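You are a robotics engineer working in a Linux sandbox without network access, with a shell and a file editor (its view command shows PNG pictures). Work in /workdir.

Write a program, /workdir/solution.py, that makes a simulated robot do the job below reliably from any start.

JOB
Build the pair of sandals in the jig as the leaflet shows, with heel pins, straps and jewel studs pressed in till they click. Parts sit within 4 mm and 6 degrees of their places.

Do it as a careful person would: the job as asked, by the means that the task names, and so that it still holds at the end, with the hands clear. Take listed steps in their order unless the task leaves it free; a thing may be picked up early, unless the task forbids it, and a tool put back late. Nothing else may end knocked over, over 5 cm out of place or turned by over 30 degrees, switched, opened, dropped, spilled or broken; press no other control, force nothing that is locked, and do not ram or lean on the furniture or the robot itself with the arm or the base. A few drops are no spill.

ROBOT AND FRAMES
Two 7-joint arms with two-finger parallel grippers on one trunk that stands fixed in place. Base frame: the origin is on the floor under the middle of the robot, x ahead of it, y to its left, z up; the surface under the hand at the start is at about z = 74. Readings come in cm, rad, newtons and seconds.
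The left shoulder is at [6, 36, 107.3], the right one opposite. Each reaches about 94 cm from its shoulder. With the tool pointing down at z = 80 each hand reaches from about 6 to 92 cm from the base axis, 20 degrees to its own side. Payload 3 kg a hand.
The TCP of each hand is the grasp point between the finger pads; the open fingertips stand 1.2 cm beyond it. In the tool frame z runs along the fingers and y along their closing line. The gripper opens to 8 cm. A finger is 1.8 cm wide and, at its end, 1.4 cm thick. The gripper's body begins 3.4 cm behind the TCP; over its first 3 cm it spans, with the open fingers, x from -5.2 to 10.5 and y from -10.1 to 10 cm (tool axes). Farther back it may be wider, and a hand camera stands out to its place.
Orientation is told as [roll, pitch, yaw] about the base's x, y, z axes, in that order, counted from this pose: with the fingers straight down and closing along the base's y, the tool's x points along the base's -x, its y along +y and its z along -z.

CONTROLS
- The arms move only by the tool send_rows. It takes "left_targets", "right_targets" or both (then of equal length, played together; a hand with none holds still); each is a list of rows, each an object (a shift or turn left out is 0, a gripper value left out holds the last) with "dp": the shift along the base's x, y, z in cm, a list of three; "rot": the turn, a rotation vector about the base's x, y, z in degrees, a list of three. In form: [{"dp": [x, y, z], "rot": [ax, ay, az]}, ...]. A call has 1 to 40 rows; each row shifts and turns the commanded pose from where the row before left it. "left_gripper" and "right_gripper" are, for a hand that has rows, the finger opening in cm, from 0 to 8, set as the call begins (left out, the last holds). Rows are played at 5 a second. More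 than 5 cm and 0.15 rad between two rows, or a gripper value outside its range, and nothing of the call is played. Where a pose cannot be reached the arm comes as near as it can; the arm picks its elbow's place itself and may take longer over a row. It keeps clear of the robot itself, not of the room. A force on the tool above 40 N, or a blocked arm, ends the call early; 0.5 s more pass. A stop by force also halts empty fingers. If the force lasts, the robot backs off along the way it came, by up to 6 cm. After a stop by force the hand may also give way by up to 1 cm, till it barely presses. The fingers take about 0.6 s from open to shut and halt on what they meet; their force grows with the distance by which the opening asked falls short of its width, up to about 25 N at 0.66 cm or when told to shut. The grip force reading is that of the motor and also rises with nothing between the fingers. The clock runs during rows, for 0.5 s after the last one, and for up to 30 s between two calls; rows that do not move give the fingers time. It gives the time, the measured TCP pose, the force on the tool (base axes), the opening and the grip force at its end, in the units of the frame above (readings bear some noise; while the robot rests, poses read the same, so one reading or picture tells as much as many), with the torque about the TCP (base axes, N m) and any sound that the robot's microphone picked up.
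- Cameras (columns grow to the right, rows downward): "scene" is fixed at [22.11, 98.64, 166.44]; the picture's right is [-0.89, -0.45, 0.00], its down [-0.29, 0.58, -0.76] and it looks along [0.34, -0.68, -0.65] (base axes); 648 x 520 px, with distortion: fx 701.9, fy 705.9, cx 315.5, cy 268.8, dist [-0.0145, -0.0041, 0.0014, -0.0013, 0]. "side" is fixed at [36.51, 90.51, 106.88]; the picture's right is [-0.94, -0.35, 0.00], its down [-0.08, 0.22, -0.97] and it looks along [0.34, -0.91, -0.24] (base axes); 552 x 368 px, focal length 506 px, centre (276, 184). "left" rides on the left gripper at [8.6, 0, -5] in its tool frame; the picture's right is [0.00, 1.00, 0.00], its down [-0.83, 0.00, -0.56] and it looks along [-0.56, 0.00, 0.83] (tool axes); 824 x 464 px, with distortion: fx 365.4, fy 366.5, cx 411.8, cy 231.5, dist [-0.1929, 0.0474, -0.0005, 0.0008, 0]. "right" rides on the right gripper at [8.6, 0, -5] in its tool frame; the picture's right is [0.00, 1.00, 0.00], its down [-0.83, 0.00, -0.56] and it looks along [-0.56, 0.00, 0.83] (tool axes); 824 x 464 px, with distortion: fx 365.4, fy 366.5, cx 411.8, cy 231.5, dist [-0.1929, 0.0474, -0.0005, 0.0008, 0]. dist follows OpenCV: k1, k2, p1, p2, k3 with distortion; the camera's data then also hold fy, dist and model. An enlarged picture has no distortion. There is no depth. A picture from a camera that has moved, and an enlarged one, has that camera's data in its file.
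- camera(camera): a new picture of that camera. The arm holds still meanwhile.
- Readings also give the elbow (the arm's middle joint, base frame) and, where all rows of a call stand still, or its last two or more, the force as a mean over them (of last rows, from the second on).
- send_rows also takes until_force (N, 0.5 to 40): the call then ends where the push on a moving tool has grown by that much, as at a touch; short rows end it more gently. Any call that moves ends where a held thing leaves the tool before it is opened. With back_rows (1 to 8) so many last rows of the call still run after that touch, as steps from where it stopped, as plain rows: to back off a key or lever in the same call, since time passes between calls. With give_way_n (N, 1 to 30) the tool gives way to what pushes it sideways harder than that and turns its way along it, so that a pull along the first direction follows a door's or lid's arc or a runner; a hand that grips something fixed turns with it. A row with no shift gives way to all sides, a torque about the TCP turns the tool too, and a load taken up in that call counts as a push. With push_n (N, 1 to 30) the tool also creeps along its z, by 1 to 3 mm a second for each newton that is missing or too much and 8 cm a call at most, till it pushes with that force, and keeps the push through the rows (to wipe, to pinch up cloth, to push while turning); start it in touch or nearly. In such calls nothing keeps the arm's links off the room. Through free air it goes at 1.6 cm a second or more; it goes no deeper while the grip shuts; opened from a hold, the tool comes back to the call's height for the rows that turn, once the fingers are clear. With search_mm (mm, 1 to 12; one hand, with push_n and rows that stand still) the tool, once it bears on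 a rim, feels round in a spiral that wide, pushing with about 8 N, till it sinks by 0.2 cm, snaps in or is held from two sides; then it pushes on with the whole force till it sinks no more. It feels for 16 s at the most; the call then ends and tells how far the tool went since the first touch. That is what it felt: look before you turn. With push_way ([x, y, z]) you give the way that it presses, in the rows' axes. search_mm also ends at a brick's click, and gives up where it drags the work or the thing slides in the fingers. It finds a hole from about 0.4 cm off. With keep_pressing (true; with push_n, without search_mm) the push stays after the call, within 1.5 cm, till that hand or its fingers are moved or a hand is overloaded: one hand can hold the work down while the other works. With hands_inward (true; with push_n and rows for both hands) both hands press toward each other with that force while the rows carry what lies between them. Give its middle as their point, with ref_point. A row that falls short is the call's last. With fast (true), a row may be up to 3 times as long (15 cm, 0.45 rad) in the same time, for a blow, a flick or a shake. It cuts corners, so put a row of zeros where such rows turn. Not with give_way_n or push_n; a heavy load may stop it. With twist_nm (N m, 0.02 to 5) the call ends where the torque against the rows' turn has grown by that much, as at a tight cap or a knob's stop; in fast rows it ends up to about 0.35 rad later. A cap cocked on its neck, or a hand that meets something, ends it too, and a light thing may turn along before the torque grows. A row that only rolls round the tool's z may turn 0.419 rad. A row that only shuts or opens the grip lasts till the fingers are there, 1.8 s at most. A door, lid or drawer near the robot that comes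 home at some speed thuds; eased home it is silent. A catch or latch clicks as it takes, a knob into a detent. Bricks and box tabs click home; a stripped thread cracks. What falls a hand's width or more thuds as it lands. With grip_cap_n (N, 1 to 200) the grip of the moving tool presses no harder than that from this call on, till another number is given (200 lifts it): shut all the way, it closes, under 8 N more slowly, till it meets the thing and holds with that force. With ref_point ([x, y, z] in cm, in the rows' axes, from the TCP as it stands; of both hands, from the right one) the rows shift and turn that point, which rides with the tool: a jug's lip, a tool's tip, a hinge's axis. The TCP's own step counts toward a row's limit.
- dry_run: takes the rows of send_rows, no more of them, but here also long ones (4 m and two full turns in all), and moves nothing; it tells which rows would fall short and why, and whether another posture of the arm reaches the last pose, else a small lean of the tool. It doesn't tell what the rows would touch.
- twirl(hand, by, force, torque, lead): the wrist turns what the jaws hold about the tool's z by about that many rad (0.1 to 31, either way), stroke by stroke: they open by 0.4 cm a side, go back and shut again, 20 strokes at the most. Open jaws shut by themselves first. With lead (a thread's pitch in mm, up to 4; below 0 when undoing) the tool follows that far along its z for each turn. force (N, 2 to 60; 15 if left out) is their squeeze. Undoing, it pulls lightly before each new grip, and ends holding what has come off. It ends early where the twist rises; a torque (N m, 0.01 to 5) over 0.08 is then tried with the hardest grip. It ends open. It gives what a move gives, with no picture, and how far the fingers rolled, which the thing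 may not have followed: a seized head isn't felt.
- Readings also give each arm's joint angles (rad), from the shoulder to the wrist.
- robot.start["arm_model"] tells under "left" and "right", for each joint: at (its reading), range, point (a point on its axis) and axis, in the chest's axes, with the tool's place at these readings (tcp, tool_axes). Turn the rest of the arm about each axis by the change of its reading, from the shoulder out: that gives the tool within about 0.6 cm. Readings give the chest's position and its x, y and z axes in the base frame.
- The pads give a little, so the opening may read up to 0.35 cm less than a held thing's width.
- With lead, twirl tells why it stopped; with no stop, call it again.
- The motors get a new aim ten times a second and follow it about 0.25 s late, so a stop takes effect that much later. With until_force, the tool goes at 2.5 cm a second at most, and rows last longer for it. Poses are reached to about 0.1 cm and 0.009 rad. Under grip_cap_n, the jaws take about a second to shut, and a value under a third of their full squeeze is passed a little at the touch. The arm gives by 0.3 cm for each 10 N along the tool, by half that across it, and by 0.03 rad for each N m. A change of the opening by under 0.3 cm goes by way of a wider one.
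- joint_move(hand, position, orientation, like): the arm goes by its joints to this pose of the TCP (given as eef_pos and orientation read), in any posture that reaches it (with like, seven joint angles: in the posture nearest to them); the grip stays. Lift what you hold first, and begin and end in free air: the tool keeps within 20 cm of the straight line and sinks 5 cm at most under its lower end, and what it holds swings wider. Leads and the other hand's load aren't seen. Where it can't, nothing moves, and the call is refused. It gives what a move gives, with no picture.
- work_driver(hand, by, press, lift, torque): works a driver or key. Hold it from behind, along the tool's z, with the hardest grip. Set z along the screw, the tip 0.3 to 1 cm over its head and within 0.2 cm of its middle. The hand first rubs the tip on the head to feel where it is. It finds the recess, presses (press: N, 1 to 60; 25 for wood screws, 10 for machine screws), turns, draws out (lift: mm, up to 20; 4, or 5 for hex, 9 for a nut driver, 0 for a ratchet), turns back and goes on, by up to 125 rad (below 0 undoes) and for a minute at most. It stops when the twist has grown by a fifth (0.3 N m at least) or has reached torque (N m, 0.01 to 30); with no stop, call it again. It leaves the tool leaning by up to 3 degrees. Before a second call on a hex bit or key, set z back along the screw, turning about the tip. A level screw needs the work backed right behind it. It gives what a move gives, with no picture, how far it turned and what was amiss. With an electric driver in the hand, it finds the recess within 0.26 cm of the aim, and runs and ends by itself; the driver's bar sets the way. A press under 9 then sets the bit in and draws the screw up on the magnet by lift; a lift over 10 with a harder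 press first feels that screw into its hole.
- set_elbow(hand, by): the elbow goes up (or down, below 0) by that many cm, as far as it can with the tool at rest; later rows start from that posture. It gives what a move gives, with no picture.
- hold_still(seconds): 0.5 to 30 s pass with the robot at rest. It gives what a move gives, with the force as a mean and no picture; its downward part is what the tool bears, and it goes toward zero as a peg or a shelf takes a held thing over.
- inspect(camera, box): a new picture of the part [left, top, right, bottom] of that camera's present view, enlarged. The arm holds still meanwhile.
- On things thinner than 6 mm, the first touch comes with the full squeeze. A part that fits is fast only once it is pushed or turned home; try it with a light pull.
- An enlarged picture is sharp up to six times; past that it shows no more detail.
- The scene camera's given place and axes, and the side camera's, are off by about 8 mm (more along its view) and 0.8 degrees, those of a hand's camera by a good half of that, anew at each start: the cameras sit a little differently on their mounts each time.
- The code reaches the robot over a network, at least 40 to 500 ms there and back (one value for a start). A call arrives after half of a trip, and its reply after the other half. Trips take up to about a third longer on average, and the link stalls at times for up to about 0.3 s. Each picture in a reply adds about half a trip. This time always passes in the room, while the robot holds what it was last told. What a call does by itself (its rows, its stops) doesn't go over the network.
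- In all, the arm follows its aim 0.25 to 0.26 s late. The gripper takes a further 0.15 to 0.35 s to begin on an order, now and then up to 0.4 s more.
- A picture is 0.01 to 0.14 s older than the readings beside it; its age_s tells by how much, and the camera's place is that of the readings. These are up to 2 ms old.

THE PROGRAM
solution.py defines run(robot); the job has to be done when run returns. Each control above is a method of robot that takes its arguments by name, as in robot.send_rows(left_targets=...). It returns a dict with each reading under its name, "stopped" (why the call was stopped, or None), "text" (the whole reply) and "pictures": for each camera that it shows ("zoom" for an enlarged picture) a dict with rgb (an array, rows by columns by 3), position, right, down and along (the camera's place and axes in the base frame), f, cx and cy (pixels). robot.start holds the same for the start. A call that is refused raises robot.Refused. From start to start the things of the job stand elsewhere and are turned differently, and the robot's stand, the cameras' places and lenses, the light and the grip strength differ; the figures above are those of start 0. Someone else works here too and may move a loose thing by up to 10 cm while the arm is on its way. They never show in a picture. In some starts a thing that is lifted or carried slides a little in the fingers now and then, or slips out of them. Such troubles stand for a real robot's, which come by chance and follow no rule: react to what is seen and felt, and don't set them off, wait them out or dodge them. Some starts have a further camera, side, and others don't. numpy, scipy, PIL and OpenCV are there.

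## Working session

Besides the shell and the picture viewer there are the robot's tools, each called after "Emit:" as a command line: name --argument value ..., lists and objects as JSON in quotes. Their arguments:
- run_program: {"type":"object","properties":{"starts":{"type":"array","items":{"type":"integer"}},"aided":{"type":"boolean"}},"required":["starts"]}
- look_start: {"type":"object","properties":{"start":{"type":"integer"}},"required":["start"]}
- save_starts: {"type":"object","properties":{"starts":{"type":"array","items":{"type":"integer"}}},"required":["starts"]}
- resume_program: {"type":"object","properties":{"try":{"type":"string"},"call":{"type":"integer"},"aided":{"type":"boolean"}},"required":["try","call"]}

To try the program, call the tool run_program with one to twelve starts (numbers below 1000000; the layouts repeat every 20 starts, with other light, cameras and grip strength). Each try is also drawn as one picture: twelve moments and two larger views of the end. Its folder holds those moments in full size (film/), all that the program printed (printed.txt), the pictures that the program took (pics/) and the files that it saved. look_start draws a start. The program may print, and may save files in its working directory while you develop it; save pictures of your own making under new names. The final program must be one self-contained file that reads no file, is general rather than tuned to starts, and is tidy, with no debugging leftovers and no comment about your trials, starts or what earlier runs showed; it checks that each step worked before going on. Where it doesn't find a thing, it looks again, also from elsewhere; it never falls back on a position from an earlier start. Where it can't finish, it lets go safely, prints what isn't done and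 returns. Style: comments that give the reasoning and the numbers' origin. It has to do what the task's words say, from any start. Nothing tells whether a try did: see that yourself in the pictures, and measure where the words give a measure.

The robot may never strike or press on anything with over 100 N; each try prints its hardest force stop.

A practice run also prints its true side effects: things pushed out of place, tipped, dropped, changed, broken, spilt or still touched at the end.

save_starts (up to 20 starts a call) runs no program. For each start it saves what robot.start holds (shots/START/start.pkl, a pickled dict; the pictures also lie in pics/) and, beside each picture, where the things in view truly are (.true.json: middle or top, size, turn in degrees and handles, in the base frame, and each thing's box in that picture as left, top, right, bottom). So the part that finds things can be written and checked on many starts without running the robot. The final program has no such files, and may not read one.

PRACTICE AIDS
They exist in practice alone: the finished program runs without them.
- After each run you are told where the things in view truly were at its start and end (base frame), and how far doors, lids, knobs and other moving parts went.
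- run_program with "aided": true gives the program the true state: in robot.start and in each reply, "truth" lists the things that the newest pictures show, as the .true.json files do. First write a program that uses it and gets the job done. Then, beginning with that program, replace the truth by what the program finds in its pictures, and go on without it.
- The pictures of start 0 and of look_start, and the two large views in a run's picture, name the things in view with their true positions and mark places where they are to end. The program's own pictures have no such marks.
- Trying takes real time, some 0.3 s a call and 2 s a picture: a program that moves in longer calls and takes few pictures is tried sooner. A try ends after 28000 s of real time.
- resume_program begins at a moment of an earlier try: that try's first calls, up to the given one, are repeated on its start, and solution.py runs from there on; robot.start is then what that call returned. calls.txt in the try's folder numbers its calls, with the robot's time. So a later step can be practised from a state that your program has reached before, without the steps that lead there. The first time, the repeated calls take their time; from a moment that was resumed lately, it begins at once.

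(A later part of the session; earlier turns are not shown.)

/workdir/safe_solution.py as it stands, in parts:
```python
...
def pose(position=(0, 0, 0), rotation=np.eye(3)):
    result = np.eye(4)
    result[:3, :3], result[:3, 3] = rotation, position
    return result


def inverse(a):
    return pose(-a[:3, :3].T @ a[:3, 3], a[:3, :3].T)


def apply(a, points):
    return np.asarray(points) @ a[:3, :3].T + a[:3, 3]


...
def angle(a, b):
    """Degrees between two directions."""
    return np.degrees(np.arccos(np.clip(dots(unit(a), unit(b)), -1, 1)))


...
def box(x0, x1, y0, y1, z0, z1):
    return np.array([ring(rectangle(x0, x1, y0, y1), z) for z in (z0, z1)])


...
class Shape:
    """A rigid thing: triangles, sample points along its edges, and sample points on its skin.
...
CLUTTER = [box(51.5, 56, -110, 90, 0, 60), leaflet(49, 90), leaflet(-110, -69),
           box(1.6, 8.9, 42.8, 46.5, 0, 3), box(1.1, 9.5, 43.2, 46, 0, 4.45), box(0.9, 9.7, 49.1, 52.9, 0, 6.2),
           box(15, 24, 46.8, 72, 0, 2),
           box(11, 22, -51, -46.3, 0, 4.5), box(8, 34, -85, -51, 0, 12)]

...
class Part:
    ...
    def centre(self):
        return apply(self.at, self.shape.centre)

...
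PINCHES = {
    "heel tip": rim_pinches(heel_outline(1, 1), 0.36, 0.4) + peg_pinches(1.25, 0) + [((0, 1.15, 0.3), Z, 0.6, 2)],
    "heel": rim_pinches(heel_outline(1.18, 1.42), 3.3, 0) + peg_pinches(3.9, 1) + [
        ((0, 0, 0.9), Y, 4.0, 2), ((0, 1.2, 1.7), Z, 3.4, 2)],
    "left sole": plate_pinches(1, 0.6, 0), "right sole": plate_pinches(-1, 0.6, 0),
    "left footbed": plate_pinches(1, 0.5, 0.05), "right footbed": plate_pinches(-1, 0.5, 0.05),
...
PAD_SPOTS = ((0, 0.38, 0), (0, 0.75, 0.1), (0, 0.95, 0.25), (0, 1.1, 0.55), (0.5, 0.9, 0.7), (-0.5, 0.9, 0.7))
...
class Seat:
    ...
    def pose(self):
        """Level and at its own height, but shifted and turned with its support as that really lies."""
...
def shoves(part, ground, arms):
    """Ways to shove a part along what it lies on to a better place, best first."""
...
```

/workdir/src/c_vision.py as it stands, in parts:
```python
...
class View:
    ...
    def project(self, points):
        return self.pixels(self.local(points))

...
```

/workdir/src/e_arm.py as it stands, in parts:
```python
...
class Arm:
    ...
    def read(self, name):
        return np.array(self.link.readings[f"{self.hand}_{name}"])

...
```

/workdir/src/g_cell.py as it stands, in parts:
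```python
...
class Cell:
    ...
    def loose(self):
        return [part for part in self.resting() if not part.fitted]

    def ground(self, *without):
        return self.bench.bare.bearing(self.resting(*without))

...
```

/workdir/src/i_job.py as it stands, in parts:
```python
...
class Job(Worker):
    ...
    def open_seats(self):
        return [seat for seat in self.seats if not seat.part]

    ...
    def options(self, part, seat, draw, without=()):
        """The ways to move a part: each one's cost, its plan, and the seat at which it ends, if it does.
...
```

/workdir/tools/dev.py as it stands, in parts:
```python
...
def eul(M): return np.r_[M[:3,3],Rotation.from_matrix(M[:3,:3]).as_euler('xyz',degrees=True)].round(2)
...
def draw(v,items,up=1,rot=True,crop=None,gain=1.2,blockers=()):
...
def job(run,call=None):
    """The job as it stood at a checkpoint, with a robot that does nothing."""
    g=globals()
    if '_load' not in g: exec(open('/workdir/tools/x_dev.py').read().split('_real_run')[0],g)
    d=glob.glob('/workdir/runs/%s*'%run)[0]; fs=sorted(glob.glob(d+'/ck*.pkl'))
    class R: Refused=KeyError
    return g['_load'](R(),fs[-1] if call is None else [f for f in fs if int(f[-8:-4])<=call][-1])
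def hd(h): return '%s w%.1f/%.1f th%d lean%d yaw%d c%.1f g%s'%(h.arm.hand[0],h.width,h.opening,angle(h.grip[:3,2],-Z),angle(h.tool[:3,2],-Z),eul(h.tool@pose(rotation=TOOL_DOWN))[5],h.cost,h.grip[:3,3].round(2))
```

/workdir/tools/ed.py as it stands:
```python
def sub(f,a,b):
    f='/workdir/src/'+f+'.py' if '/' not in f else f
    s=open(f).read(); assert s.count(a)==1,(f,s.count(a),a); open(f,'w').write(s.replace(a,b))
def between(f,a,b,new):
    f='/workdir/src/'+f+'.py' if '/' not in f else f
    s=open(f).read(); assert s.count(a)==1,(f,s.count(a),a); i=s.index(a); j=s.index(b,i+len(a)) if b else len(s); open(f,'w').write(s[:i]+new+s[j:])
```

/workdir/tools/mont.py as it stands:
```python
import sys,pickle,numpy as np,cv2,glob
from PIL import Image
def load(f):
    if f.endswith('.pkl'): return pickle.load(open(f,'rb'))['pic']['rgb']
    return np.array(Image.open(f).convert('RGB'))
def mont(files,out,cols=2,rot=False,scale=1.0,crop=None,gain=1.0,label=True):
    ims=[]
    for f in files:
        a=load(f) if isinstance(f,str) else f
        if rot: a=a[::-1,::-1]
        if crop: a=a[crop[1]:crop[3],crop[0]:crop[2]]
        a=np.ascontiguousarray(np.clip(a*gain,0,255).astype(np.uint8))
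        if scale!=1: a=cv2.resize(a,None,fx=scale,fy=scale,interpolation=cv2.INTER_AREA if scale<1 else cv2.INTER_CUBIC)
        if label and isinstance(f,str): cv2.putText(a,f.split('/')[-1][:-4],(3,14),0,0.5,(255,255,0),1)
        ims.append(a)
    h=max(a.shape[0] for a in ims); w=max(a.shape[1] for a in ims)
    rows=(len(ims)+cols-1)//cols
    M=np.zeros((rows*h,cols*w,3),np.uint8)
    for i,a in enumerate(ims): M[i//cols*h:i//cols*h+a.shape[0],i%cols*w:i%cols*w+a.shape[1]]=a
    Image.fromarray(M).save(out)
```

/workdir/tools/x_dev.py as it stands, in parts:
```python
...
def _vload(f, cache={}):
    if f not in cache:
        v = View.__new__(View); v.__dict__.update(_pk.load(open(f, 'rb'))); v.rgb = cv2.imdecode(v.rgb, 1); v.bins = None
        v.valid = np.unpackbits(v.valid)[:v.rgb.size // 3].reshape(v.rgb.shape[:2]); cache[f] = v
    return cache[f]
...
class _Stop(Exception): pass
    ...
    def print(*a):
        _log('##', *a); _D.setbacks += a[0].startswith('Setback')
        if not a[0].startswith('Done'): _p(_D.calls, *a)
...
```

```bash
cd /workdir/runs; for f in 02[3-7]*/log.txt; do awk -v f=${f%%/*} '/ PLAN /{p=$0; s=p; sub(/.*PLAN [a-z ]*\[ */,"",s); split(s,a," "); far=(a[1]>33)} /SHOVE/{print f, $0} far && /closed|## Setback/ {print f, substr(p,index(p,"PLAN")+5,index(p,"|")-index(p,"PLAN")-5), "=>", substr($0,16,75); far=0}' $f; done | sed 's/  */ /g' | cut -c1-220 | head -70
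```

```text
023_start57 heel tip [ 38.92 -25.39 -0.04 0.05 -0.09 159.53] -> None 15.3 r w0.6/1.6 th49 lean49 yaw-154 c8.2 => closed 0.39 of 0.60 grip 43.7 off [ 0.01 0.05 -0.39 0.21 0.06 0.29]
023_start57 low strap [ 42.24 27.5 1.02 -0.02 -0.02 120.22] -> None 9.7 l w1.1/2.1 th48 lean48 yaw137 c2.6 => closed 0.41 of 1.09 grip 42.9 off [ 0.04 -0.03 -0. -0.26 0.04 -0.16]
023_start58 heel tip [41.27 28.12 -0.03 0.06 0.08 34.47] -> None 11.3 l w0.6/1.6 th43 lean43 yaw141 c4.9 => closed 0.43 of 0.60 grip 28.3 off [-0.04 -0.02 -0.3 0.28 0.03 -0.03]
023_start58 heel tip [ 38.95 -27.77 -0.01 0.08 -0.11 127.56] -> heel tip of the right sandal 8.2 r w3.0/4.0 th45 lean44 yaw-142 c3.7 => closed 2.88 of 3.00 grip 28.3 off [ 0.02 -0.02 0.06 0.07 -0.16 -0.05]
023_start63 heel tip [ 38.6 24.38 -0.05 -0.1 0.02 -87.63] -> None 10.9 l w0.6/1.6 th23 lean23 yaw-54 c4.2 => closed 0.44 of 0.60 grip 32.6 off [-0.06 0.01 -0.1 -0.41 0.01 0.2 ]
023_start63 pin [ 40.14 -28.65 1.68 -27.66 69.19 -15.47] -> pin of the right sandal 7.1 r w0.5/1.5 th108 lean36 yaw-166 c2.8 => closed 0.34 of 0.50 grip 33.1 off [ 0.05 0. -0. 0.12 0.18 -0.06]
023_start63 low strap [ 38.43 -36.95 0.95 0.03 -0.1 20.1 ] -> None 4.9 r w6.2/7.2 th26 lean27 yaw-159 c2.8 => closed 6.13 of 6.16 grip 33.5 off [-0.01 -0.01 0. 0.04 0.01 0.47]
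023_start65 heel tip [41.8 29.7 -0.04 0.09 0.06 51.75] -> None 14.8 l w3.3/4.3 th47 lean46 yaw152 c7.1 => ## Setback: the fingers didn't close on the heel tip as they should
023_start65 heel tip [41.71 28.56 0.05 0.07 -0.01 81.51] -> None 15.3 l w0.6/1.6 th48 lean48 yaw149 c6.6 => closed 0.46 of 0.60 grip 26.2 off [-0.02 -0.04 -0.05 -0.05 -0.13 -0.02]
023_start65 heel [ 36.35 -34.77 0. -0.09 -0.04 43.32] -> heel of the right sandal 1.7 r w5.6/6.6 th18 lean18 yaw178 c0.7 => closed 5.41 of 5.58 grip 25.6 off [ 0.04 -0.04 0.03 0.05 -0.23 -0.44]
023_start65 low strap [ 36.8 -25.88 0.99 -0. -0.05 90.29] -> None 3.8 r w1.8/2.8 th26 lean27 yaw-179 c1.0 => closed 1.77 of 1.80 grip 25.6 off [ 0.05 0.03 -0.01 -0.1 -0.43 0.07]
023_start68 heel [ 35.4 25.91 0.06 -0.08 0.01 120.16] -> heel of the left sandal 3.4 l w5.3/6.3 th17 lean18 yaw-37 c1.9 => closed 4.94 of 5.33 grip 41.2 off [-0.01 -0.02 -0.03 0.22 0.16 0.13]
023_start68 259 482 922 SHOVE shank [ 7.16 40.83 0.63 0.03 -17.6 -177.96] left c2.9 [8. 0. 0.] 8 lean 4 [ 4.16 39.88 2.09 -179.69 -4.72 -100.29]
023_start68 tall strap [ 38.42 33.68 0.99 0.02 0.05 110.84] -> tall strap of the left sandal 3.2 l w2.4/3.4 th18 lean17 yaw-159 c1.1 => closed 2.36 of 2.40 grip 41.2 off [ 0.01 0.04 -0.01 0.08 0.13 0.09]
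023_start68 low strap [34.75 40.29 0.97 -0.04 -0.09 95.2 ] -> None 3.0 l w1.8/2.8 th18 lean18 yaw5 c0.2 => closed 1.73 of 1.80 grip 41.1 off [-0.01 -0.08 0.02 0.14 0.1 0.02]
024_start67 tall strap [ 38.95 33.13 0.99 0.05 0.01 134.4 ] -> tall strap of the left sandal 6.2 l w6.9/7.9 th36 lean36 yaw134 c3.2 => closed 6.87 of 6.94 grip 41.8 off [-0.02 -0.02 0.01 0.07 -0.06 -0.17]
024_start67 tall strap [ 41.31 -30.54 1. 0.12 0.09 154.51] -> None 6.6 r w2.5/3.5 th33 lean33 yaw46 c2.1 => ## Setback: the fingers didn't close on the tall strap as they should
024_start67 low strap [ 39.79 -37.37 0.97 0. 0.04 94.1 ] -> None 3.9 r w1.8/2.8 th27 lean26 yaw4 c1.3 => closed 1.71 of 1.80 grip 41.7 off [ 0.02 0.04 -0.03 0.09 -0.09 -0.07]
024_start67 tall strap [ 41.03 -29.41 1.23 -176.95 -89.89 -4.9 ] -> tall strap of the right sandal 10.6 r w0.3/1.3 th135 lean44 yaw178 c4.6 => closed 0.31 of 0.30 grip 41.8 off [ 0.03 0.04 -0.05 -0.07 0.37 -0.02]
024_start69 heel [38.52 33.34 -0.01 -0.14 -0.07 77.3 ] -> heel of the left sandal 4.4 l w5.4/6.4 th17 lean18 yaw-170 c1.4 => closed 5.16 of 5.41 grip 37.0 off [ 0.03 0.05 0.02 -0.17 -0.06 0.02]
024_start69 low strap [ 38.56 -25.93 0.94 -0.05 0.05 137.49] -> None 5.0 r w1.8/2.8 th26 lean27 yaw47 c1.7 => closed 1.73 of 1.80 grip 36.9 off [-0.02 0. -0.04 -0.21 0.07 -0.37]
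024_start69 stud [37.25 26.25 0.62 0.04 0.02 3.27] -> stud of the left sandal 5.7 l w2.0/3.0 th18 lean17 yaw-41 c3.9 => closed 1.87 of 2.00 grip 37.6 off [-0.03 0. 0.07 -0.25 0.13 0.18]
024_start74 low strap [ 36.73 -32.02 1.03 0. -0.04 5.64] -> None 4.7 r w6.4/7.4 th20 lean20 yaw21 c1.2 => closed 6.31 of 6.38 grip 33.2 off [-0. 0.04 0.01 -0.25 0.14 -0.13]
024_start91 pin [ 41.95 -31.85 1.65 45.45 62.94 -13.01] -> pin of the right sandal 10.4 r w0.4/1.4 th90 lean34 yaw-141 c5.9 => closed 0.39 of 0.42 grip 44.3 off [0.02 0.01 0.04 0.06 0.31 0.3 ]
024_start91 low strap [40.6 28.05 0.98 0.03 -0.01 85.86] -> None 9.0 l w1.8/2.8 th53 lean53 yaw175 c3.6 => closed 1.73 of 1.80 grip 44.3 off [-0.03 -0.02 0.01 -0.15 -0.01 -0.18]
026_start122 pin [33.46 28.69 1.73 38.36 71.29 97.82] -> pin of the left sandal 6.8 l w0.4/1.4 th90 lean41 yaw136 c2.0 => closed 0.41 of 0.42 grip 44.1 off [0.05 0.02 0.02 0.39 0.21 0.18]
026_start122 low strap [ 35.23 -26.89 0.97 -0. -0.09 25.32] -> None 3.6 r w6.3/7.3 th16 lean16 yaw16 c1.5 => closed 6.19 of 6.28 grip 44.1 off [ 0.03 0.04 -0.02 -0.01 0.32 0.22]
026_start123 heel tip [ 38.6 24.38 -0. -0.08 -0.01 -87.03] -> None 10.4 l w0.6/1.6 th23 lean23 yaw-54 c4.3 => closed 0.42 of 0.60 grip 37.1 off [-0.03 -0.03 -0.07 -0.23 0.21 -0.15]
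026_start123 pin [ 40.16 -28.66 1.65 62.67 46.64 83.02] -> pin of the right sandal 7.1 r w0.5/1.5 th108 lean36 yaw-166 c2.8 => closed 0.37 of 0.50 grip 36.5 off [ 0.09 -0.03 0.01 0.02 0.12 -0.02]
026_start124 low strap [ 38.1 -22.91 1. -0. 0.01 103.97] -> None 4.9 r w1.8/2.8 th27 lean27 yaw-166 c1.7 => closed 1.76 of 1.80 grip 20.5 off [ 0.02 -0.04 -0.01 -0.23 -0. 0.17]
026_start125 heel tip [41.79 29.68 -0.01 0.09 0.05 51.82] -> None 14.9 l w3.3/4.3 th47 lean46 yaw152 c7.3 => closed 3.19 of 3.29 grip 22.3 off [ 0.06 -0.03 -0.02 -0.13 -0.24 0.09]
026_start125 heel [ 36.34 -34.77 -0. -0.09 -0.06 43.17] -> heel of the right sandal 1.7 r w5.6/6.6 th18 lean18 yaw178 c0.7 => closed 5.44 of 5.58 grip 22.9 off [-0.01 0.02 0.04 0.05 -0.03 0.16]
026_start125 low strap [ 36.79 -25.88 1. 0.03 0.03 90.32] -> None 3.6 r w1.8/2.8 th26 lean26 yaw-179 c0.6 => closed 1.76 of 1.80 grip 23.1 off [-0.04 -0.01 0.02 0.24 -0.41 -0.15]
026_start126 heel tip [ 38.38 32.84 -0.02 0.03 -0.13 -160.87] -> heel tip of the left sandal 5.9 l w0.6/1.6 th17 lean17 yaw174 c3.0 => closed 0.43 of 0.60 grip 32.2 off [ 0.02 0.06 0.01 -0.04 -0.26 0.2 ]
026_start126 heel [ 37.43 -38.24 -0.01 0.09 0.16 -152.99] -> heel of the right sandal 2.1 r w5.3/6.3 th26 lean27 yaw5 c0.4 => closed 5.17 of 5.33 grip 31.6 off [-0.03 0.04 -0.02 0.37 0.1 0.21]
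026_start126 low strap [ 37.81 -26.79 1. -0.09 -0.07 106.66] -> None 4.0 r w1.8/2.8 th26 lean27 yaw-163 c1.1 => closed 1.72 of 1.80 grip 32.1 off [ 0.05 -0. 0. -0.04 0.23 -0.33]
026_start128 heel [ 35.37 25.93 0.03 -0.12 0.16 119.9 ] -> heel of the left sandal 3.3 l w5.3/6.3 th17 lean18 yaw-38 c1.8 => closed 5.09 of 5.33 grip 25.4 off [-0.01 -0.03 0.03 -0.15 0.01 -0.29]
026_start128 280 663 1216 SHOVE shank [ 7.16 40.86 0.66 -0.03 -17.61 -177.94] left c2.6 [8. 0. 0.] 8 lean 5 [ 5.18 40.58 2.48 -178.54 -4.81 -97.51]
026_start128 tall strap [ 38.42 33.69 0.98 0.05 -0.08 111.24] -> tall strap of the left sandal 3.6 l w2.4/3.4 th26 lean26 yaw-158 c1.4 => closed 2.32 of 2.40 grip 25.1 off [ 0.02 -0.06 0.02 -0.03 0.31 0.05]
026_start128 low strap [34.75 40.28 1.06 0.09 -0.03 95.07] -> None 2.9 l w1.8/2.8 th18 lean17 yaw5 c0.2 => closed 1.72 of 1.80 grip 25.1 off [ 0.06 0.01 0.01 0.14 -0.18 -0.04]
026_start130 pin [ 33.99 34.4 0.45 -179.99 -0.01 -178.64] -> pin of the left sandal 5.3 l w0.5/1.5 th171 lean8 yaw-178 c0.5 => closed 0.38 of 0.50 grip 25.3 off [-0.01 -0.05 0.02 -0.15 0.03 -0.32]
026_start130 low strap [ 36.77 -30.42 0.94 0.03 -0.02 82.01] -> None 4.1 r w1.8/2.8 th26 lean26 yaw172 c1.0 => closed 1.74 of 1.80 grip 24.8 off [ 0.01 -0.06 0.03 0.03 -0.2 0.06]
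026_start130 stud [39.35 29.85 0.59 0.01 0.04 5.37] -> None 6.5 l w2.0/3.0 th45 lean44 yaw140 c3.2 => closed 1.86 of 2.00 grip 24.7 off [ 0. 0.02 0. -0.05 0.1 0.25]
027_start123 heel tip [ 38.6 24.39 -0.01 -0.09 -0.02 -87.32] -> None 10.4 l w0.6/1.6 th23 lean23 yaw-54 c4.4 => closed 0.39 of 0.60 grip 37.1 off [ 0.01 0.03 -0.03 0.08 -0.11 -0.19]
027_start123 pin [ 40.17 -28.64 1.65 -37.64 66.31 -25.98] -> pin of the right sandal 7.2 r w0.5/1.5 th108 lean36 yaw-165 c2.9 => closed 0.34 of 0.50 grip 37.7 off [ 0.02 0.01 -0.05 -0.19 -0. 0.15]
027_start123 low strap [ 38.41 -36.92 0.98 0.04 -0.1 19.73] -> None 4.6 r w6.2/7.2 th26 lean27 yaw-160 c2.7 => closed 6.13 of 6.16 grip 37.4 off [ 0.1 -0.02 -0.01 0.13 -0.13 -0.12]
027_start132 heel [38.06 26.55 0.01 -0.1 0.01 79.57] -> heel of the left sandal 7.0 l w5.6/6.6 th45 lean45 yaw124 c2.9 => closed 5.37 of 5.58 grip 29.5 off [-0.01 0.03 0.03 -0.14 0.11 -0.05]
027_start132 heel [ 36.87 -37.15 0.01 -0.16 -0.08 25.62] -> heel of the right sandal 2.0 r w5.3/6.3 th18 lean18 yaw-176 c0.6 => closed 5.18 of 5.33 grip 30.2 off [ 0.02 -0.09 0.03 -0.07 -0.04 -0.01]
027_start137 heel tip [ 38.88 -25.4 -0. 0.04 -0.12 159.92] -> None 11.6 r w3.5/4.5 th49 lean49 yaw-133 c4.7 => ## Setback: the fingers didn't close on the heel tip as they should
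027_start138 heel tip [41.21 28.09 0.03 0.05 0.09 34.34] -> None 10.7 l w3.3/4.3 th40 lean40 yaw134 c6.5 => closed 2.75 of 3.33 grip 23.8 off [ 0.15 -0.01 -0.2 -0.19 -0.1 -0.08]
027_start138 heel tip [ 38.92 -27.77 -0.02 0.06 -0.08 128.04] -> heel tip of the right sandal 8.0 r w3.0/4.0 th45 lean44 yaw-142 c3.5 => closed 2.88 of 3.00 grip 24.6 off [ 0.01 -0.01 0.04 -0.09 0.39 -0.01]
027_start146 heel tip [ 38.36 32.83 0. -0.01 -0.12 -160.92] -> heel tip of the left sandal 5.9 l w0.6/1.6 th17 lean17 yaw174 c3.0 => closed 0.38 of 0.60 grip 39.0 off [ 0.01 0.01 -0.07 0.16 -0.24 0.2 ]
027_start146 low strap [ 37.84 -26.84 1.06 0.13 -0.02 106.7 ] -> None 4.0 r w1.8/2.8 th26 lean26 yaw16 c0.6 => closed 1.72 of 1.80 grip 39.3 off [ 0.01 0.01 0.05 0.18 -0.01 -0.21]
027_start151 pin [ 41.86 -31.86 1.73 -45.56 62.99 -110.62] -> pin of the right sandal 10.2 r w0.4/1.4 th90 lean32 yaw-142 c5.2 => closed 0.36 of 0.42 grip 38.7 off [-0. 0.04 0.05 0.01 0.21 -0.12]
027_start151 low strap [40.59 28.05 0.97 0.01 0.12 85.62] -> None 11.4 l w1.8/2.8 th53 lean53 yaw175 c5.8 => closed 1.71 of 1.80 grip 38.9 off [-0.01 0. 0.06 0.18 0.17 -0.19]
027_start154 low strap [ 36.72 -31.97 1.01 -0.05 -0.02 5.45] -> None 4.8 r w6.4/7.4 th16 lean16 yaw24 c1.3 => closed 6.34 of 6.38 grip 23.7 off [-0.02 -0. -0.02 -0. 0.03 -0.07]
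```

```bash
cd /workdir; sed -n 1,94p src/b_models.py
```

```text
# ---------------------------------------------------------------- colours
# Mean and spread of log(red / green), log(green / blue) and log brightness, sampled from pictures
# of the kit after scaling each picture so that the wood has the mean given here.

COLOURS = {
    "green": ((-0.26, 0.19, 4.6), (0.04, 0.03, 0.3)),
    "jig": ((-0.115, 0.13, 4.75), (0.03, 0.025, 0.25)),
    "wood": ((0.21, 0.42, 4.7), (0.04, 0.055, 0.35)),
    "black": ((0.06, 0.07, 3.8), (0.05, 0.045, 0.27)),
    "beige": ((0.16, 0.23, 5.05), (0.028, 0.035, 0.2)),
    "grey": ((0.055, 0.11, 4.78), (0.05, 0.055, 0.33)),
    "brown": ((0.37, 0.31, 4.15), (0.06, 0.05, 0.3)),
    "blue": ((-0.48, -0.42, 4.45), (0.18, 0.18, 0.35)),
    "gold": ((0.05, 0.65, 4.15), (0.15, 0.16, 0.4)),
}


# ---------------------------------------------------------------- the kit
# All sizes were measured in enlarged pictures of the kit, to about 0.02 cm. Each part's frame has x
# toward the toe and z up, and its origin on the face that it sits on: on the pin's axis for the
# heel stack, between the tabs for a strap.

def pegs(z, height):
    return [lathe(x, 0, [(0.3, z), (0.3, z + height - 0.37), (0.09, z + height)], 10) for x in (-1.2, 1.2)]


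def holes(z, radius=0.34):
    """The rims of the pin's hole and the pegs' holes, on the underside and at this height."""
    return [(ring(circle(x, 0, r), height), normal) for x, r in ((0, 0.29), (-1.2, radius), (1.2, radius))
            for height, normal in ((z, Z), (0, -Z))]


def heel_outline(length, width):
    half = np.array([[-2.3, 0.29], [-2.16, 0.87], [-1.64, 1.42], [-0.88, 1.73], [0, 1.8], [0.88, 1.73], [1.7, 1.36]])
    return np.r_[half * [1, -1], half[::-1]] * [length, width]


# The left sole: x, inner edge, outer edge, underside. The footbed is 0.05 cm narrower on each side.
SOLE = np.array([
    [-2.8, -0.58, 0.58, 0], [-2.5, -1.3, 1.3, 0], [-1.8, -2.09, 2.09, 0], [-0.6, -2.7, 2.7, 0],
    [1.0, -2.77, 2.77, 0], [2.4, -2.79, 2.8, 0], [3.6, -2.6, 2.85, -0.28], [6.2, -1.92, 3.09, -1.93],
    [9.0, -2.84, 3.56, -3.68], [10.5, -3.5, 3.76, -4], [12.0, -3.9, 3.9, -4], [13.85, -3.89, 3.89, -4],
    [15.95, -3.59, 3.59, -4], [17.75, -3.3, 2.45, -4], [19.0, -3.06, 1.0, -4], [19.65, -2.76, -0.15, -4],
    [19.8, -2.36, -0.85, -4]])
SLOTS = {"tall strap": (11.9, 3.15), "low strap": (15.9, 2.8)}
# Half of each strap's outer face as (y, z), from the foot of a leg to the crown.
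ARCH = {"tall strap": np.array([[3.28, 0], [3.47, 1.5], [3.06, 2.9], [2.2, 4.06], [1.04, 4.6]]),
        "low strap": np.array([[2.93, 0], [3.08, 0.92], [2.73, 1.84], [1.93, 2.58], [0.93, 2.88]])}
BAND = {"tall strap": 2.4, "low strap": 1.8}


def arch_height(x):
    return np.interp(x, SOLE[:, 0], SOLE[:, 3])


def plate(side, thickness, inset, marks, colour):
    stations = SOLE + [0, inset, -inset, 0]
    if side < 0:
        stations = stations[:, [0, 2, 1, 3]] * [1, -1, -1, 1]
    slots = [(ring(rectangle(x - 0.75, x + 0.75, s * y - 0.19, s * y + 0.19), thickness - 4), Z)
             for x, y in SLOTS.values() for s in (1, -1)]
    return Shape([slab(stations, thickness)], marks + slots, [colour], step=0.3)


def sole(side):
    x = np.array([-2.15, 2.4, 3.6, 6.2, 8.55])
    groove = np.c_[x, np.full(5, -0.9), arch_height(x) + 0.6]
    return plate(side, 0.6, 0, [(np.r_[groove, groove[::-1] * [1, -1, 1]], Z)] + holes(0.4), "black")


def strap(name):
    outer = np.r_[ARCH[name], ARCH[name][::-1] * [-1, 1]]
    n = unit(np.diff(outer, axis=0))[:, ::-1] * [-1, 1]
    inner = outer + 0.25 * np.r_[n[:1], (n[1:] + n[:-1]) / (1 + dots(n[1:], n[:-1]))[:, None], n[-1:]]
    w, y = BAND[name] / 2, SLOTS[name][1]
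    band = np.array([[[-w, *a], [w, *a], [w, *b], [-w, *b]] for a, b in zip(outer, inner)])
    tab = np.array([ring(rectangle(-a, a, y - b, y + b), z)
                    for a, b, z in ((0.55, 0.04, -0.92), (0.69, 0.125, -0.62), (0.69, 0.125, 0))])
    marks = [(ring(circle(0, 0, 0.27), 4.6), Z)] if name == "tall strap" else []
    return Shape([band, tab] + mirrored([tab]), marks, ["grey", "black", "black"], symmetry=2)


SHAPES = {
    "heel tip": Shape([np.array([ring(heel_outline(1, 1), z) for z in (0, 0.6)])] + pegs(0.6, 1.2),
                      holes(0.6)[:2], ["black"] * 3, step=0.15),
    "heel": Shape([np.array([ring(heel_outline(1, 1), 0), ring(heel_outline(1.055, 1.09), 1.7),
                             ring(heel_outline(1.18, 1.42), 3.4)])] + pegs(3.4, 1.03),
                  [hole for i, hole in enumerate(holes(3.4)) if i not in (2, 4)], ["grey", "black", "black"]),
    "left sole": sole(1),
    "right sole": sole(-1),
    "shank": Shape([slab([(x, -0.75, 0.75, arch_height(x)) for x in (-1.95, 2.4, 3.6, 6.2, 8.35)], 0.16)],
                   holes(0.16, 0.35), ["grey"], polished=True),
```

```bash
cd /workdir/tools; export OMP_NUM_THREADS=1 PYTHONPATH=$PYTHONPATH:/workdir/tools; cat > t1.py <<'E'
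from dev import *
exec(open('/workdir/tools/x_dev.py').read().split('_real_run')[0])
d='/workdir/runs/027_start151/'
S=Shape(CLUTTER[3:7],colours=['grey']*4,step=0.1)
ims=[]
for n in ('v177','v178','v179','v180','v181','v182'):
    v=_vload(d+n+'.pkl')
    ims.append(draw(v,[(S,pose())],up=2 if n<'v181' else 1,crop=None) if n>='v181' else None)
    if n<'v181':
        im=draw(v,[(S,pose())],up=3,rot=False); c=(v.project(np.array([[7,48,2.]]))[0]*3).astype(int)
        im=cv2.copyMakeBorder(im,500,500,500,500,0); ims[-1]=np.ascontiguousarray(im[c[1]+500-230:c[1]+730,c[0]+500-412:c[0]+912][::-1,::-1])
mont(ims,'/workdir/view/a.png',2)
E
python t1.py
```

```text
(no output)
```

View /workdir/view/a.png

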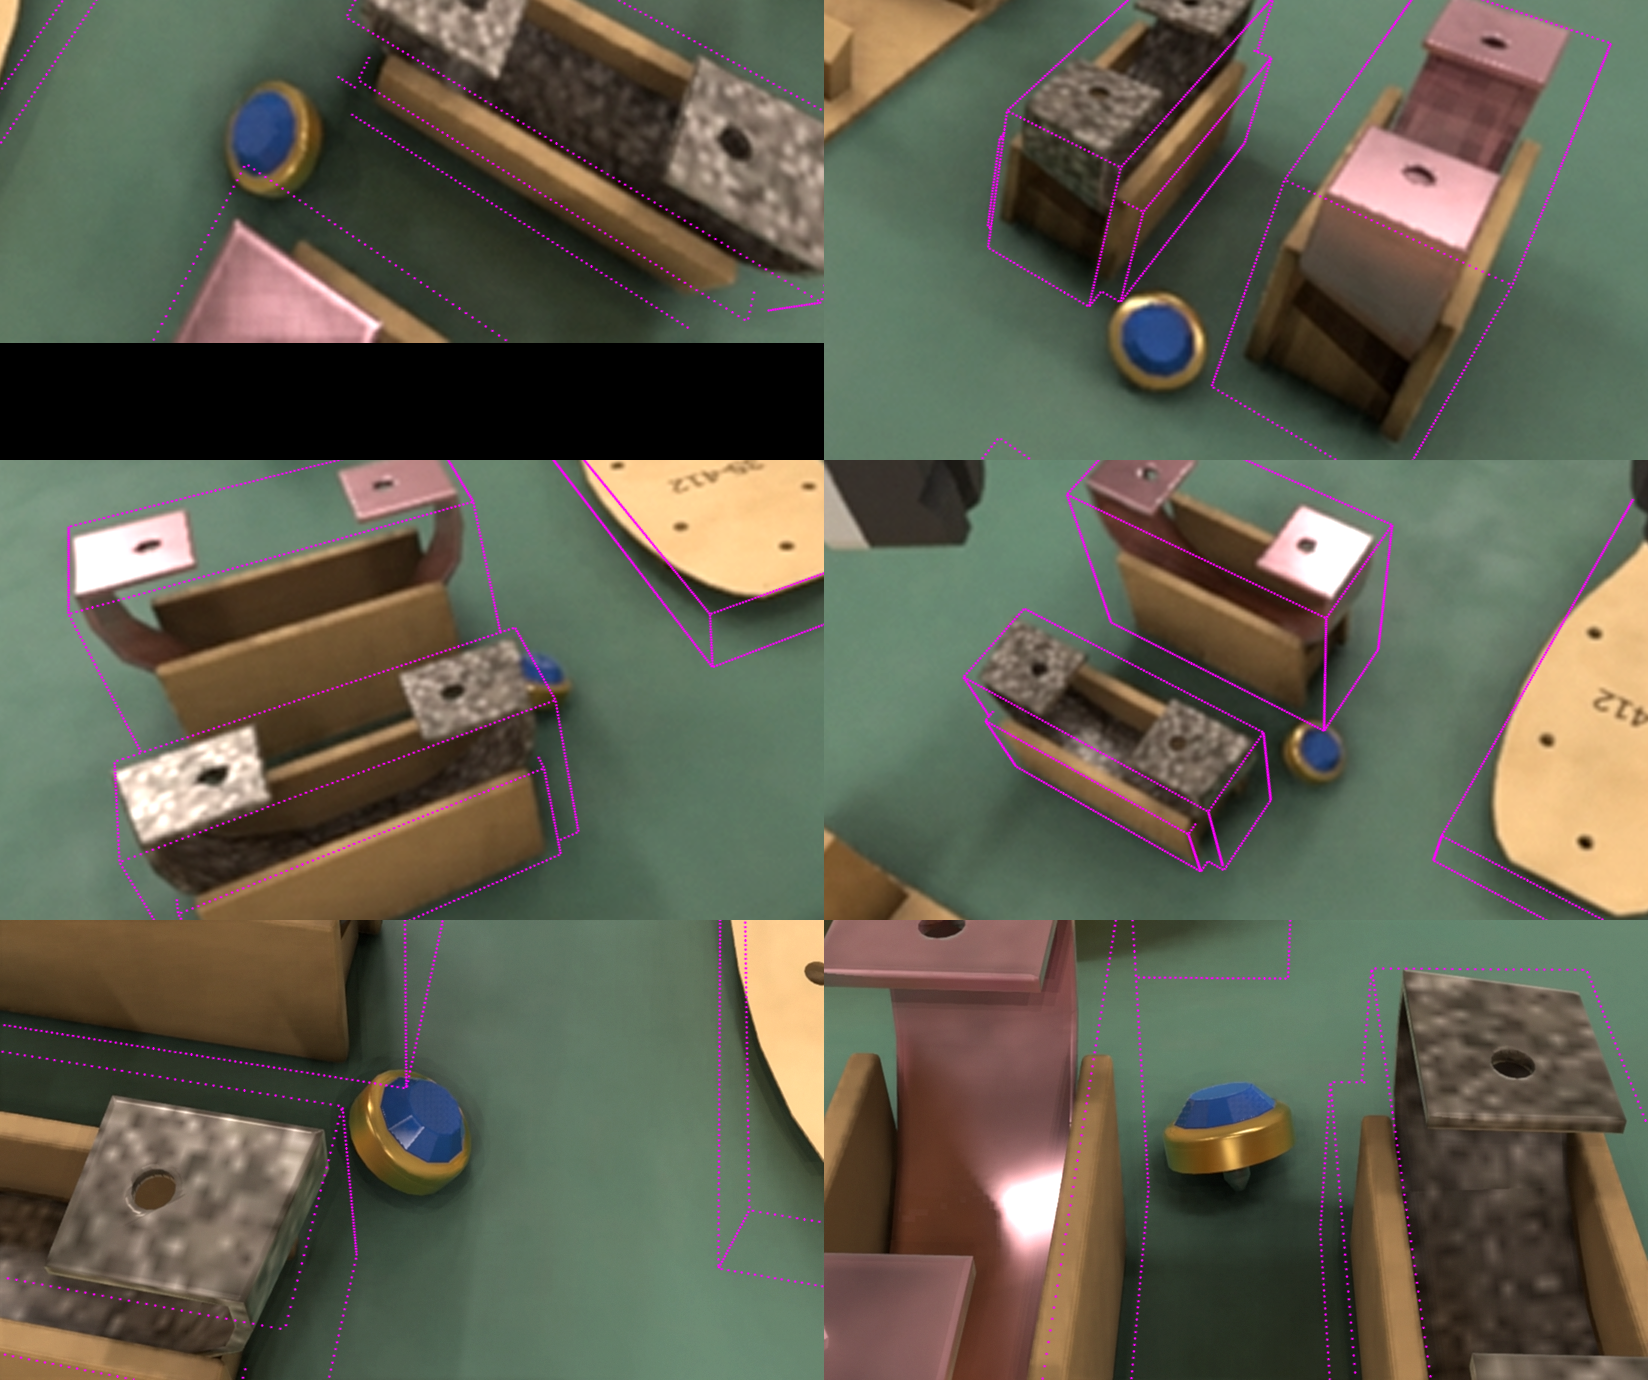

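```bash
cd /workdir/tools; export OMP_NUM_THREADS=1 PYTHONPATH=$PYTHONPATH:/workdir/tools; sed -i "s/^S=Shape(CLUTTER\[3:7\],colours=\['grey'\]\*4,step=0.1)/S=Shape([box(2,8.6,43.15,46.05,0,2.85),box(1.3,9.3,43.6,45.6,0,4.3),box(2,8.6,49.35,52.65,0,3.7),box(1.1,9.5,49.8,52.2,0,6.05)],colours=['grey']*4,step=0.1)/" t1.py; python t1.py
```

```text
(no output)
```

View /workdir/view/a.png

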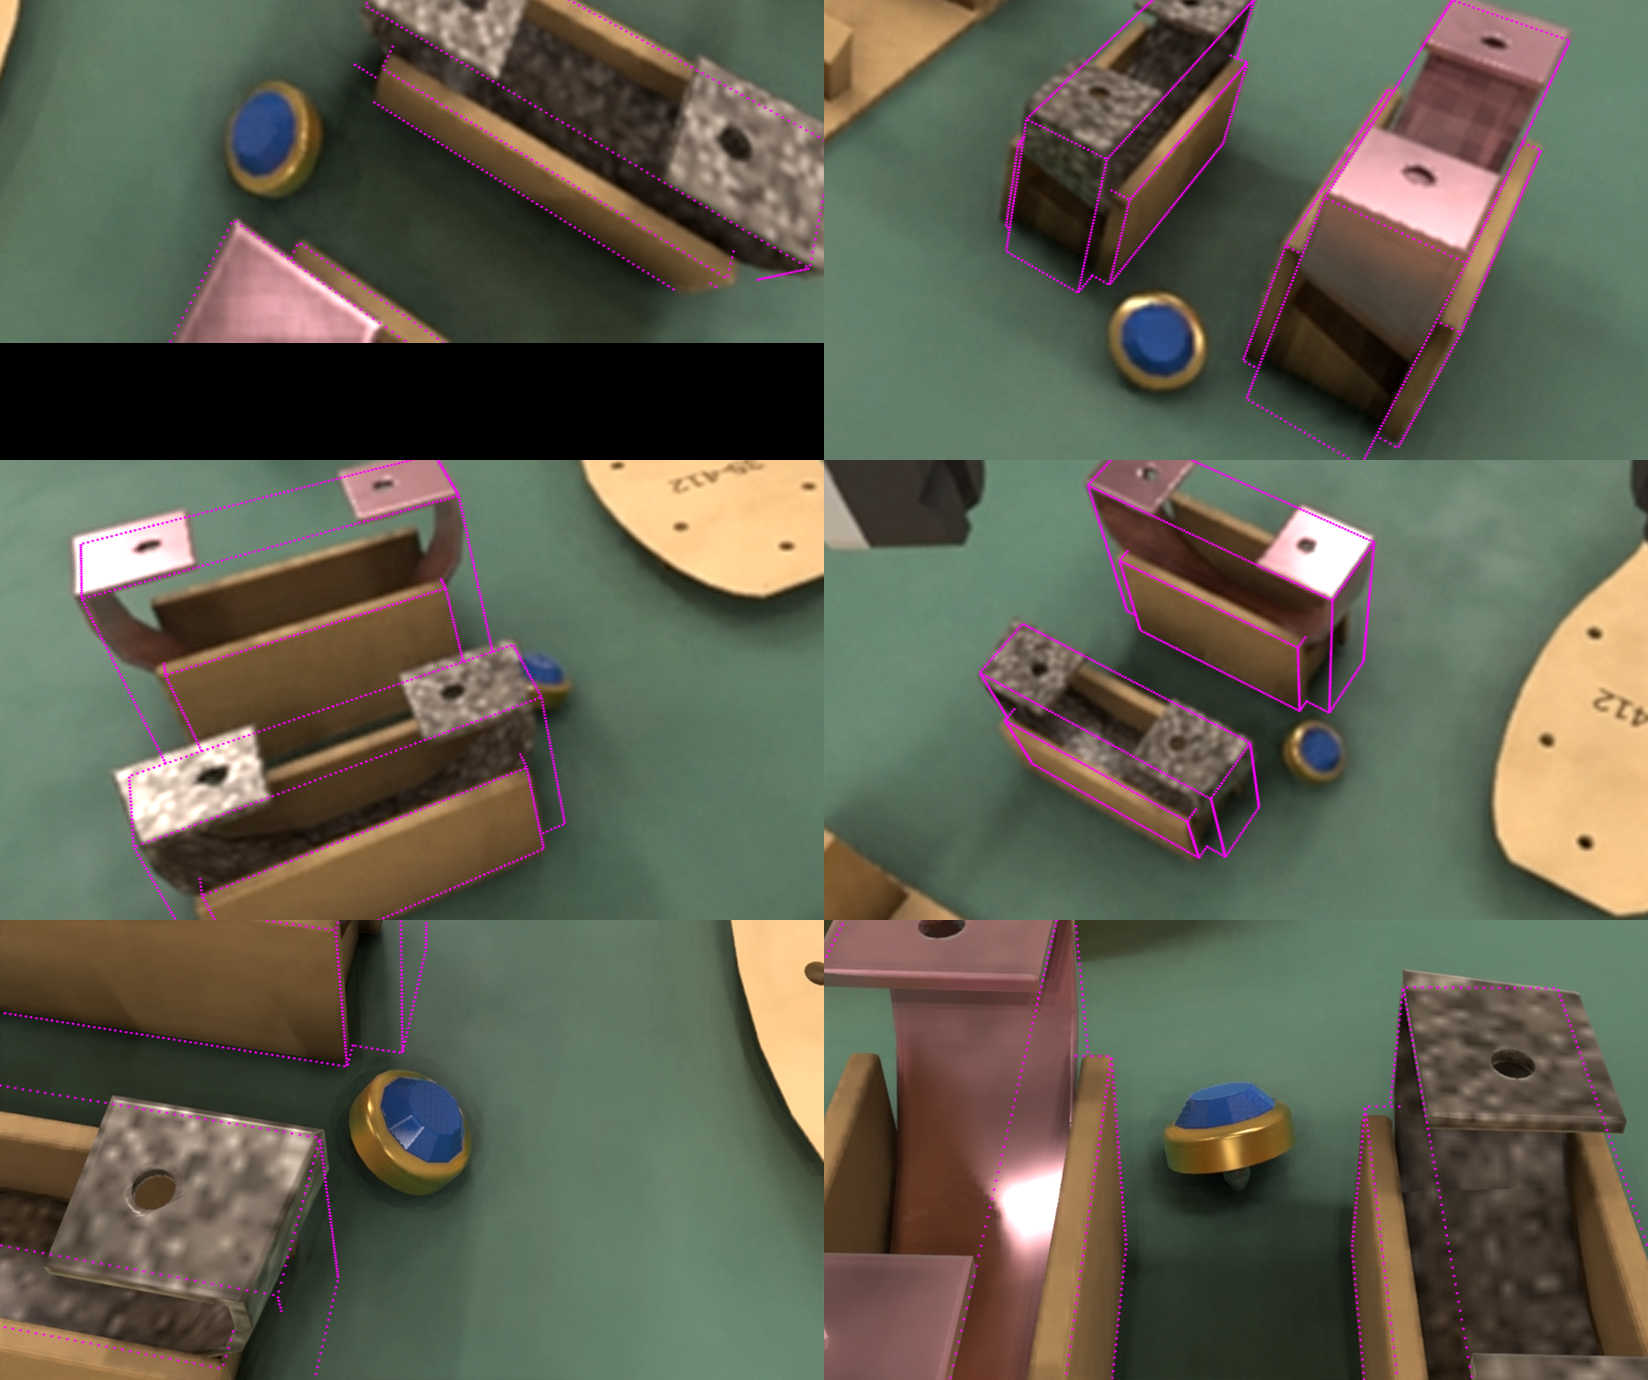

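```bash
cd /workdir/tools; export OMP_NUM_THREADS=1 PYTHONPATH=$PYTHONPATH:/workdir/tools; python - <<'E'
from ed import *
sub('b_models',"""           box(1.6, 8.9, 42.8, 46.5, 0, 3), box(1.1, 9.5, 43.2, 46, 0, 4.45), box(0.9, 9.7, 49.1, 52.9, 0, 6.2),
           box(15, 24, 46.8, 72, 0, 2),
""","""           box(1.9, 8.6, 43, 46.1, 0, 2.85), box(1.1, 9.3, 43.5, 45.6, 0, 4.4),
           box(1.9, 8.6, 49.3, 52.7, 0, 3.7), box(1, 9.5, 49.8, 52.3, 0, 6.1), box(15, 24, 46.8, 72, 0, 2),
""")
E
cat > t2.py <<'E'
from dev import *
j=job('027_start151',730)
p=[q for q in j.loose() if q.name=='stud']; p=max(p,key=lambda q:q.centre()[1]); print(eul(p.at))
seat=j.open_seats()[0]
for draw_ in range(5):
    t=time.time(); o=sorted(j.options(p,seat,draw_),key=lambda o:o[0]); print(draw_,len(o),'%.1fs'%(time.time()-t),[('%.1f'%c,hd(pl.pick)) for c,pl,g in o[:2]])
t=time.time(); s=shoves(p,j.ground(p),j.arms); print('%.1fs'%(time.time()-t),[(round(x.cost,1),x.travel,x.opening,eul(x.start)) for x in s[:4]])
E
python t2.py
```

```text
[ 9.91 47.78  0.57  0.05 34.75 21.59]
0 0 1.1s []
1 8 9.1s [('10.7', 'l w2.0/3.0 th32 lean9 yaw-90 c1.5 g[ 0.37 -0.36  1.1 ]'), ('11.0', 'l w2.0/3.0 th32 lean9 yaw-90 c1.5 g[ 0.43 -0.44  1.21]')]
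2 6 9.9s [('9.4', 'l w2.0/2.5 th19 lean17 yaw-3 c2.4 g[ 0.34 -0.12  1.26]'), ('11.5', 'l w2.0/3.0 th26 lean11 yaw-82 c1.6 g[ 0.36 -0.39  1.27]')]
3 4 7.5s [('11.7', 'l w2.0/2.4 th35 lean13 yaw-98 c2.5 g[ 0.52 -0.41  1.18]'), ('12.3', 'l w2.0/2.4 th23 lean13 yaw-76 c2.6 g[ 0.22 -0.42  1.29]')]
4 5 6.4s [('10.9', 'l w2.0/3.0 th30 lean12 yaw-90 c1.7 g[ 0.45 -0.38  1.23]'), ('11.8', 'l w2.0/2.4 th38 lean17 yaw-94 c2.6 g[ 0.59 -0.38  1.15]')]
30.2s [(np.float64(6.0), array([ 0.69, -3.94,  0.  ]), 8, array([  11.64,   54.55,    2.6 , -166.21,   10.26,   -0.18])), (np.float64(6.2), array([ 0.69, -3.94,  0.  ]), 0, array([  11.73,   50.55,    1.62, -171.18,  -22.05,  168.3 ])), (np.float64(6.9), array([ 1.39, -7.88,  0.  ]), 8, array([  11.64,   54.55,    2.6 , -166.21,   10.26,   -0.18])), (np.float64(7.1), array([ 1.39, -7.88,  0.  ]), 0, array([  11.73,   50.55,    1.62, -171.18,  -22.05,  168.3 ]))]
```

```bash
cd /workdir/tools; export OMP_NUM_THREADS=1 PYTHONPATH=$PYTHONPATH:/workdir/tools; cat > t3.py <<'E'
from dev import *
def show(run,call,name,near):
    j=job(run,call)
    p=min([q for q in j.loose() if q.name==name],key=lambda q:np.linalg.norm(q.centre()[:2]-near)); print(run,name,eul(p.at))
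    seat=[s for s in j.open_seats() if s.name==name][0]
    O=[]
    for d in range(5): O+=[(c,d,pl) for c,pl,g in j.options(p,seat,d)]
    O.sort(key=lambda o:o[0]); print(len(O))
    for c,d,pl in O[:9]:
        h=pl.pick
        # find pinch
        best=min(PINCHES[name],key=lambda q:np.linalg.norm(apply(inverse(h.square),np.array(q[0]))[1])+abs(abs(np.array(q[1])@h.square[:3,1])-1)*10+min(np.hypot(*(apply(inverse(h.square),np.array(q[0]))[[0,2]]-s[:2])) for s in PAD_SPOTS))
        cs=apply(inverse(h.grip),np.array(best[0])+np.outer([1,-1],best[1])*best[2]/2)
        print('  %.1f d%d'%(c,d),hd(h),'pw%.1f skew%d'%(best[2],angle(h.grip[:3,1],h.square[:3,1])),cs.round(2).tolist())
show('027_start137',156,'heel tip',(39,-25))
show('023_start65',40,'heel tip',(42,30)) if 0 else 0
E
python t3.py; ls ../runs/023_start65/ck* ../runs/024_start67/ck* ../runs/027_start138/ck* | sed 's/.*runs.//' | tr '\n' ' ' | cut -c1-1500; grep -n "PLAN heel tip \[ *41" ../runs/023_start65/log.txt ../runs/027_start138/log.txt | cut -c1-80; grep -n "PLAN tall strap \[ *41" ../runs/024_start67/log.txt | cut -c1-80
```

```text
027_start137 heel tip [ 38.88 -25.4   -0.     0.04  -0.12 159.92]
4
  13.6 d4 r w3.5/4.5 th49 lean49 yaw-133 c4.7 g[-0.06  0.92  1.96] pw3.0 skew21 [[-0.39, -1.77, 0.71], [0.39, 1.02, 1.49]]
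  13.6 d1 r w3.9/4.9 th49 lean49 yaw-139 c4.9 g[-0.01  0.8   1.84] pw3.0 skew24 [[-0.47, -1.65, 0.55], [0.47, 1.08, 1.35]]
  13.9 d1 r w3.6/4.6 th49 lean49 yaw-139 c4.8 g[-0.09  0.96  1.93] pw3.0 skew24 [[-0.47, -1.78, 0.7], [0.47, 0.95, 1.5]]
  14.1 d4 r w3.8/4.8 th49 lean49 yaw-133 c5.5 g[0.04 0.76 1.87] pw3.0 skew21 [[-0.39, -1.62, 0.56], [0.39, 1.17, 1.34]]
023_start65/ck0057.pkl 023_start65/ck0076.pkl 023_start65/ck0096.pkl 023_start65/ck0111.pkl 023_start65/ck0131.pkl 023_start65/ck0155.pkl 023_start65/ck0185.pkl 023_start65/ck0211.pkl 023_start65/ck0236.pkl 023_start65/ck0268.pkl 023_start65/ck0294.pkl 023_start65/ck0300.pkl 023_start65/ck0317.pkl 023_start65/ck0345.pkl 023_start65/ck0351.pkl 023_start65/ck0358.pkl 023_start65/ck0368.pkl 023_start65/ck0395.pkl 023_start65/ck0436.pkl 023_start65/ck0461.pkl 023_start65/ck0486.pkl 023_start65/ck0529.pkl 023_start65/ck0543.pkl 023_start65/ck0585.pkl 023_start65/ck0620.pkl 023_start65/ck0659.pkl 023_start65/ck0681.pkl 023_start65/ck0696.pkl 023_start65/ck0716.pkl 023_start65/ck0779.pkl 023_start65/ck0814.pkl 023_start65/ck0837.pkl 024_start67/ck0060.pkl 024_start67/ck0075.pkl 024_start67/ck0094.pkl 024_start67/ck0102.pkl 024_start67/ck0118.pkl 024_start67/ck0145.pkl 024_start67/ck0173.pkl 024_start67/ck0196.pkl 024_start67/ck0218.pkl 024_start67/ck0241.pkl 024_start67/ck0262.pkl 024_start67/ck0268.pkl 024_start67/ck0291.pkl 024_start67/ck0300.pkl 024_start67/ck0312.pkl 024_start67/ck0336.pkl 024_start67/ck0360.pkl 024_start67/ck0381.pkl 024_start67/ck0431.pkl 024_start67/ck0471.pkl 024_start67/ck0493.pkl 024_start67/ck0503.pkl 024_start67/ck0523.pkl 024_start67/ck0566.pkl 024_start67/ck0598.pkl 024_start67/ck0645.pkl 024_start67/ck0682.pkl 024_start67/ck0704.pkl 024_start67/ck0725.pkl 027_start138/ck0073.pkl 027_start138/ck0093.pkl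 027_start138/ck0115.pkl 027_start138/ck0140.pkl 0
../runs/023_start65/log.txt:140: 101  200  683 PLAN heel tip [41.8  29.7  -0.04 
../runs/023_start65/log.txt:167: 117  261  727 PLAN heel tip [41.71 28.56  0.05 
../runs/027_start138/log.txt:173: 147  280  880 PLAN heel tip [41.21 28.09  0.03
872: 495  970 1575 PLAN tall strap [ 41.31 -30.54   1.     0.12   0.09 154.51] -
933: 532 1044 1681 PLAN tall strap [  41.03  -29.41    1.23 -176.95  -89.89   -4
```

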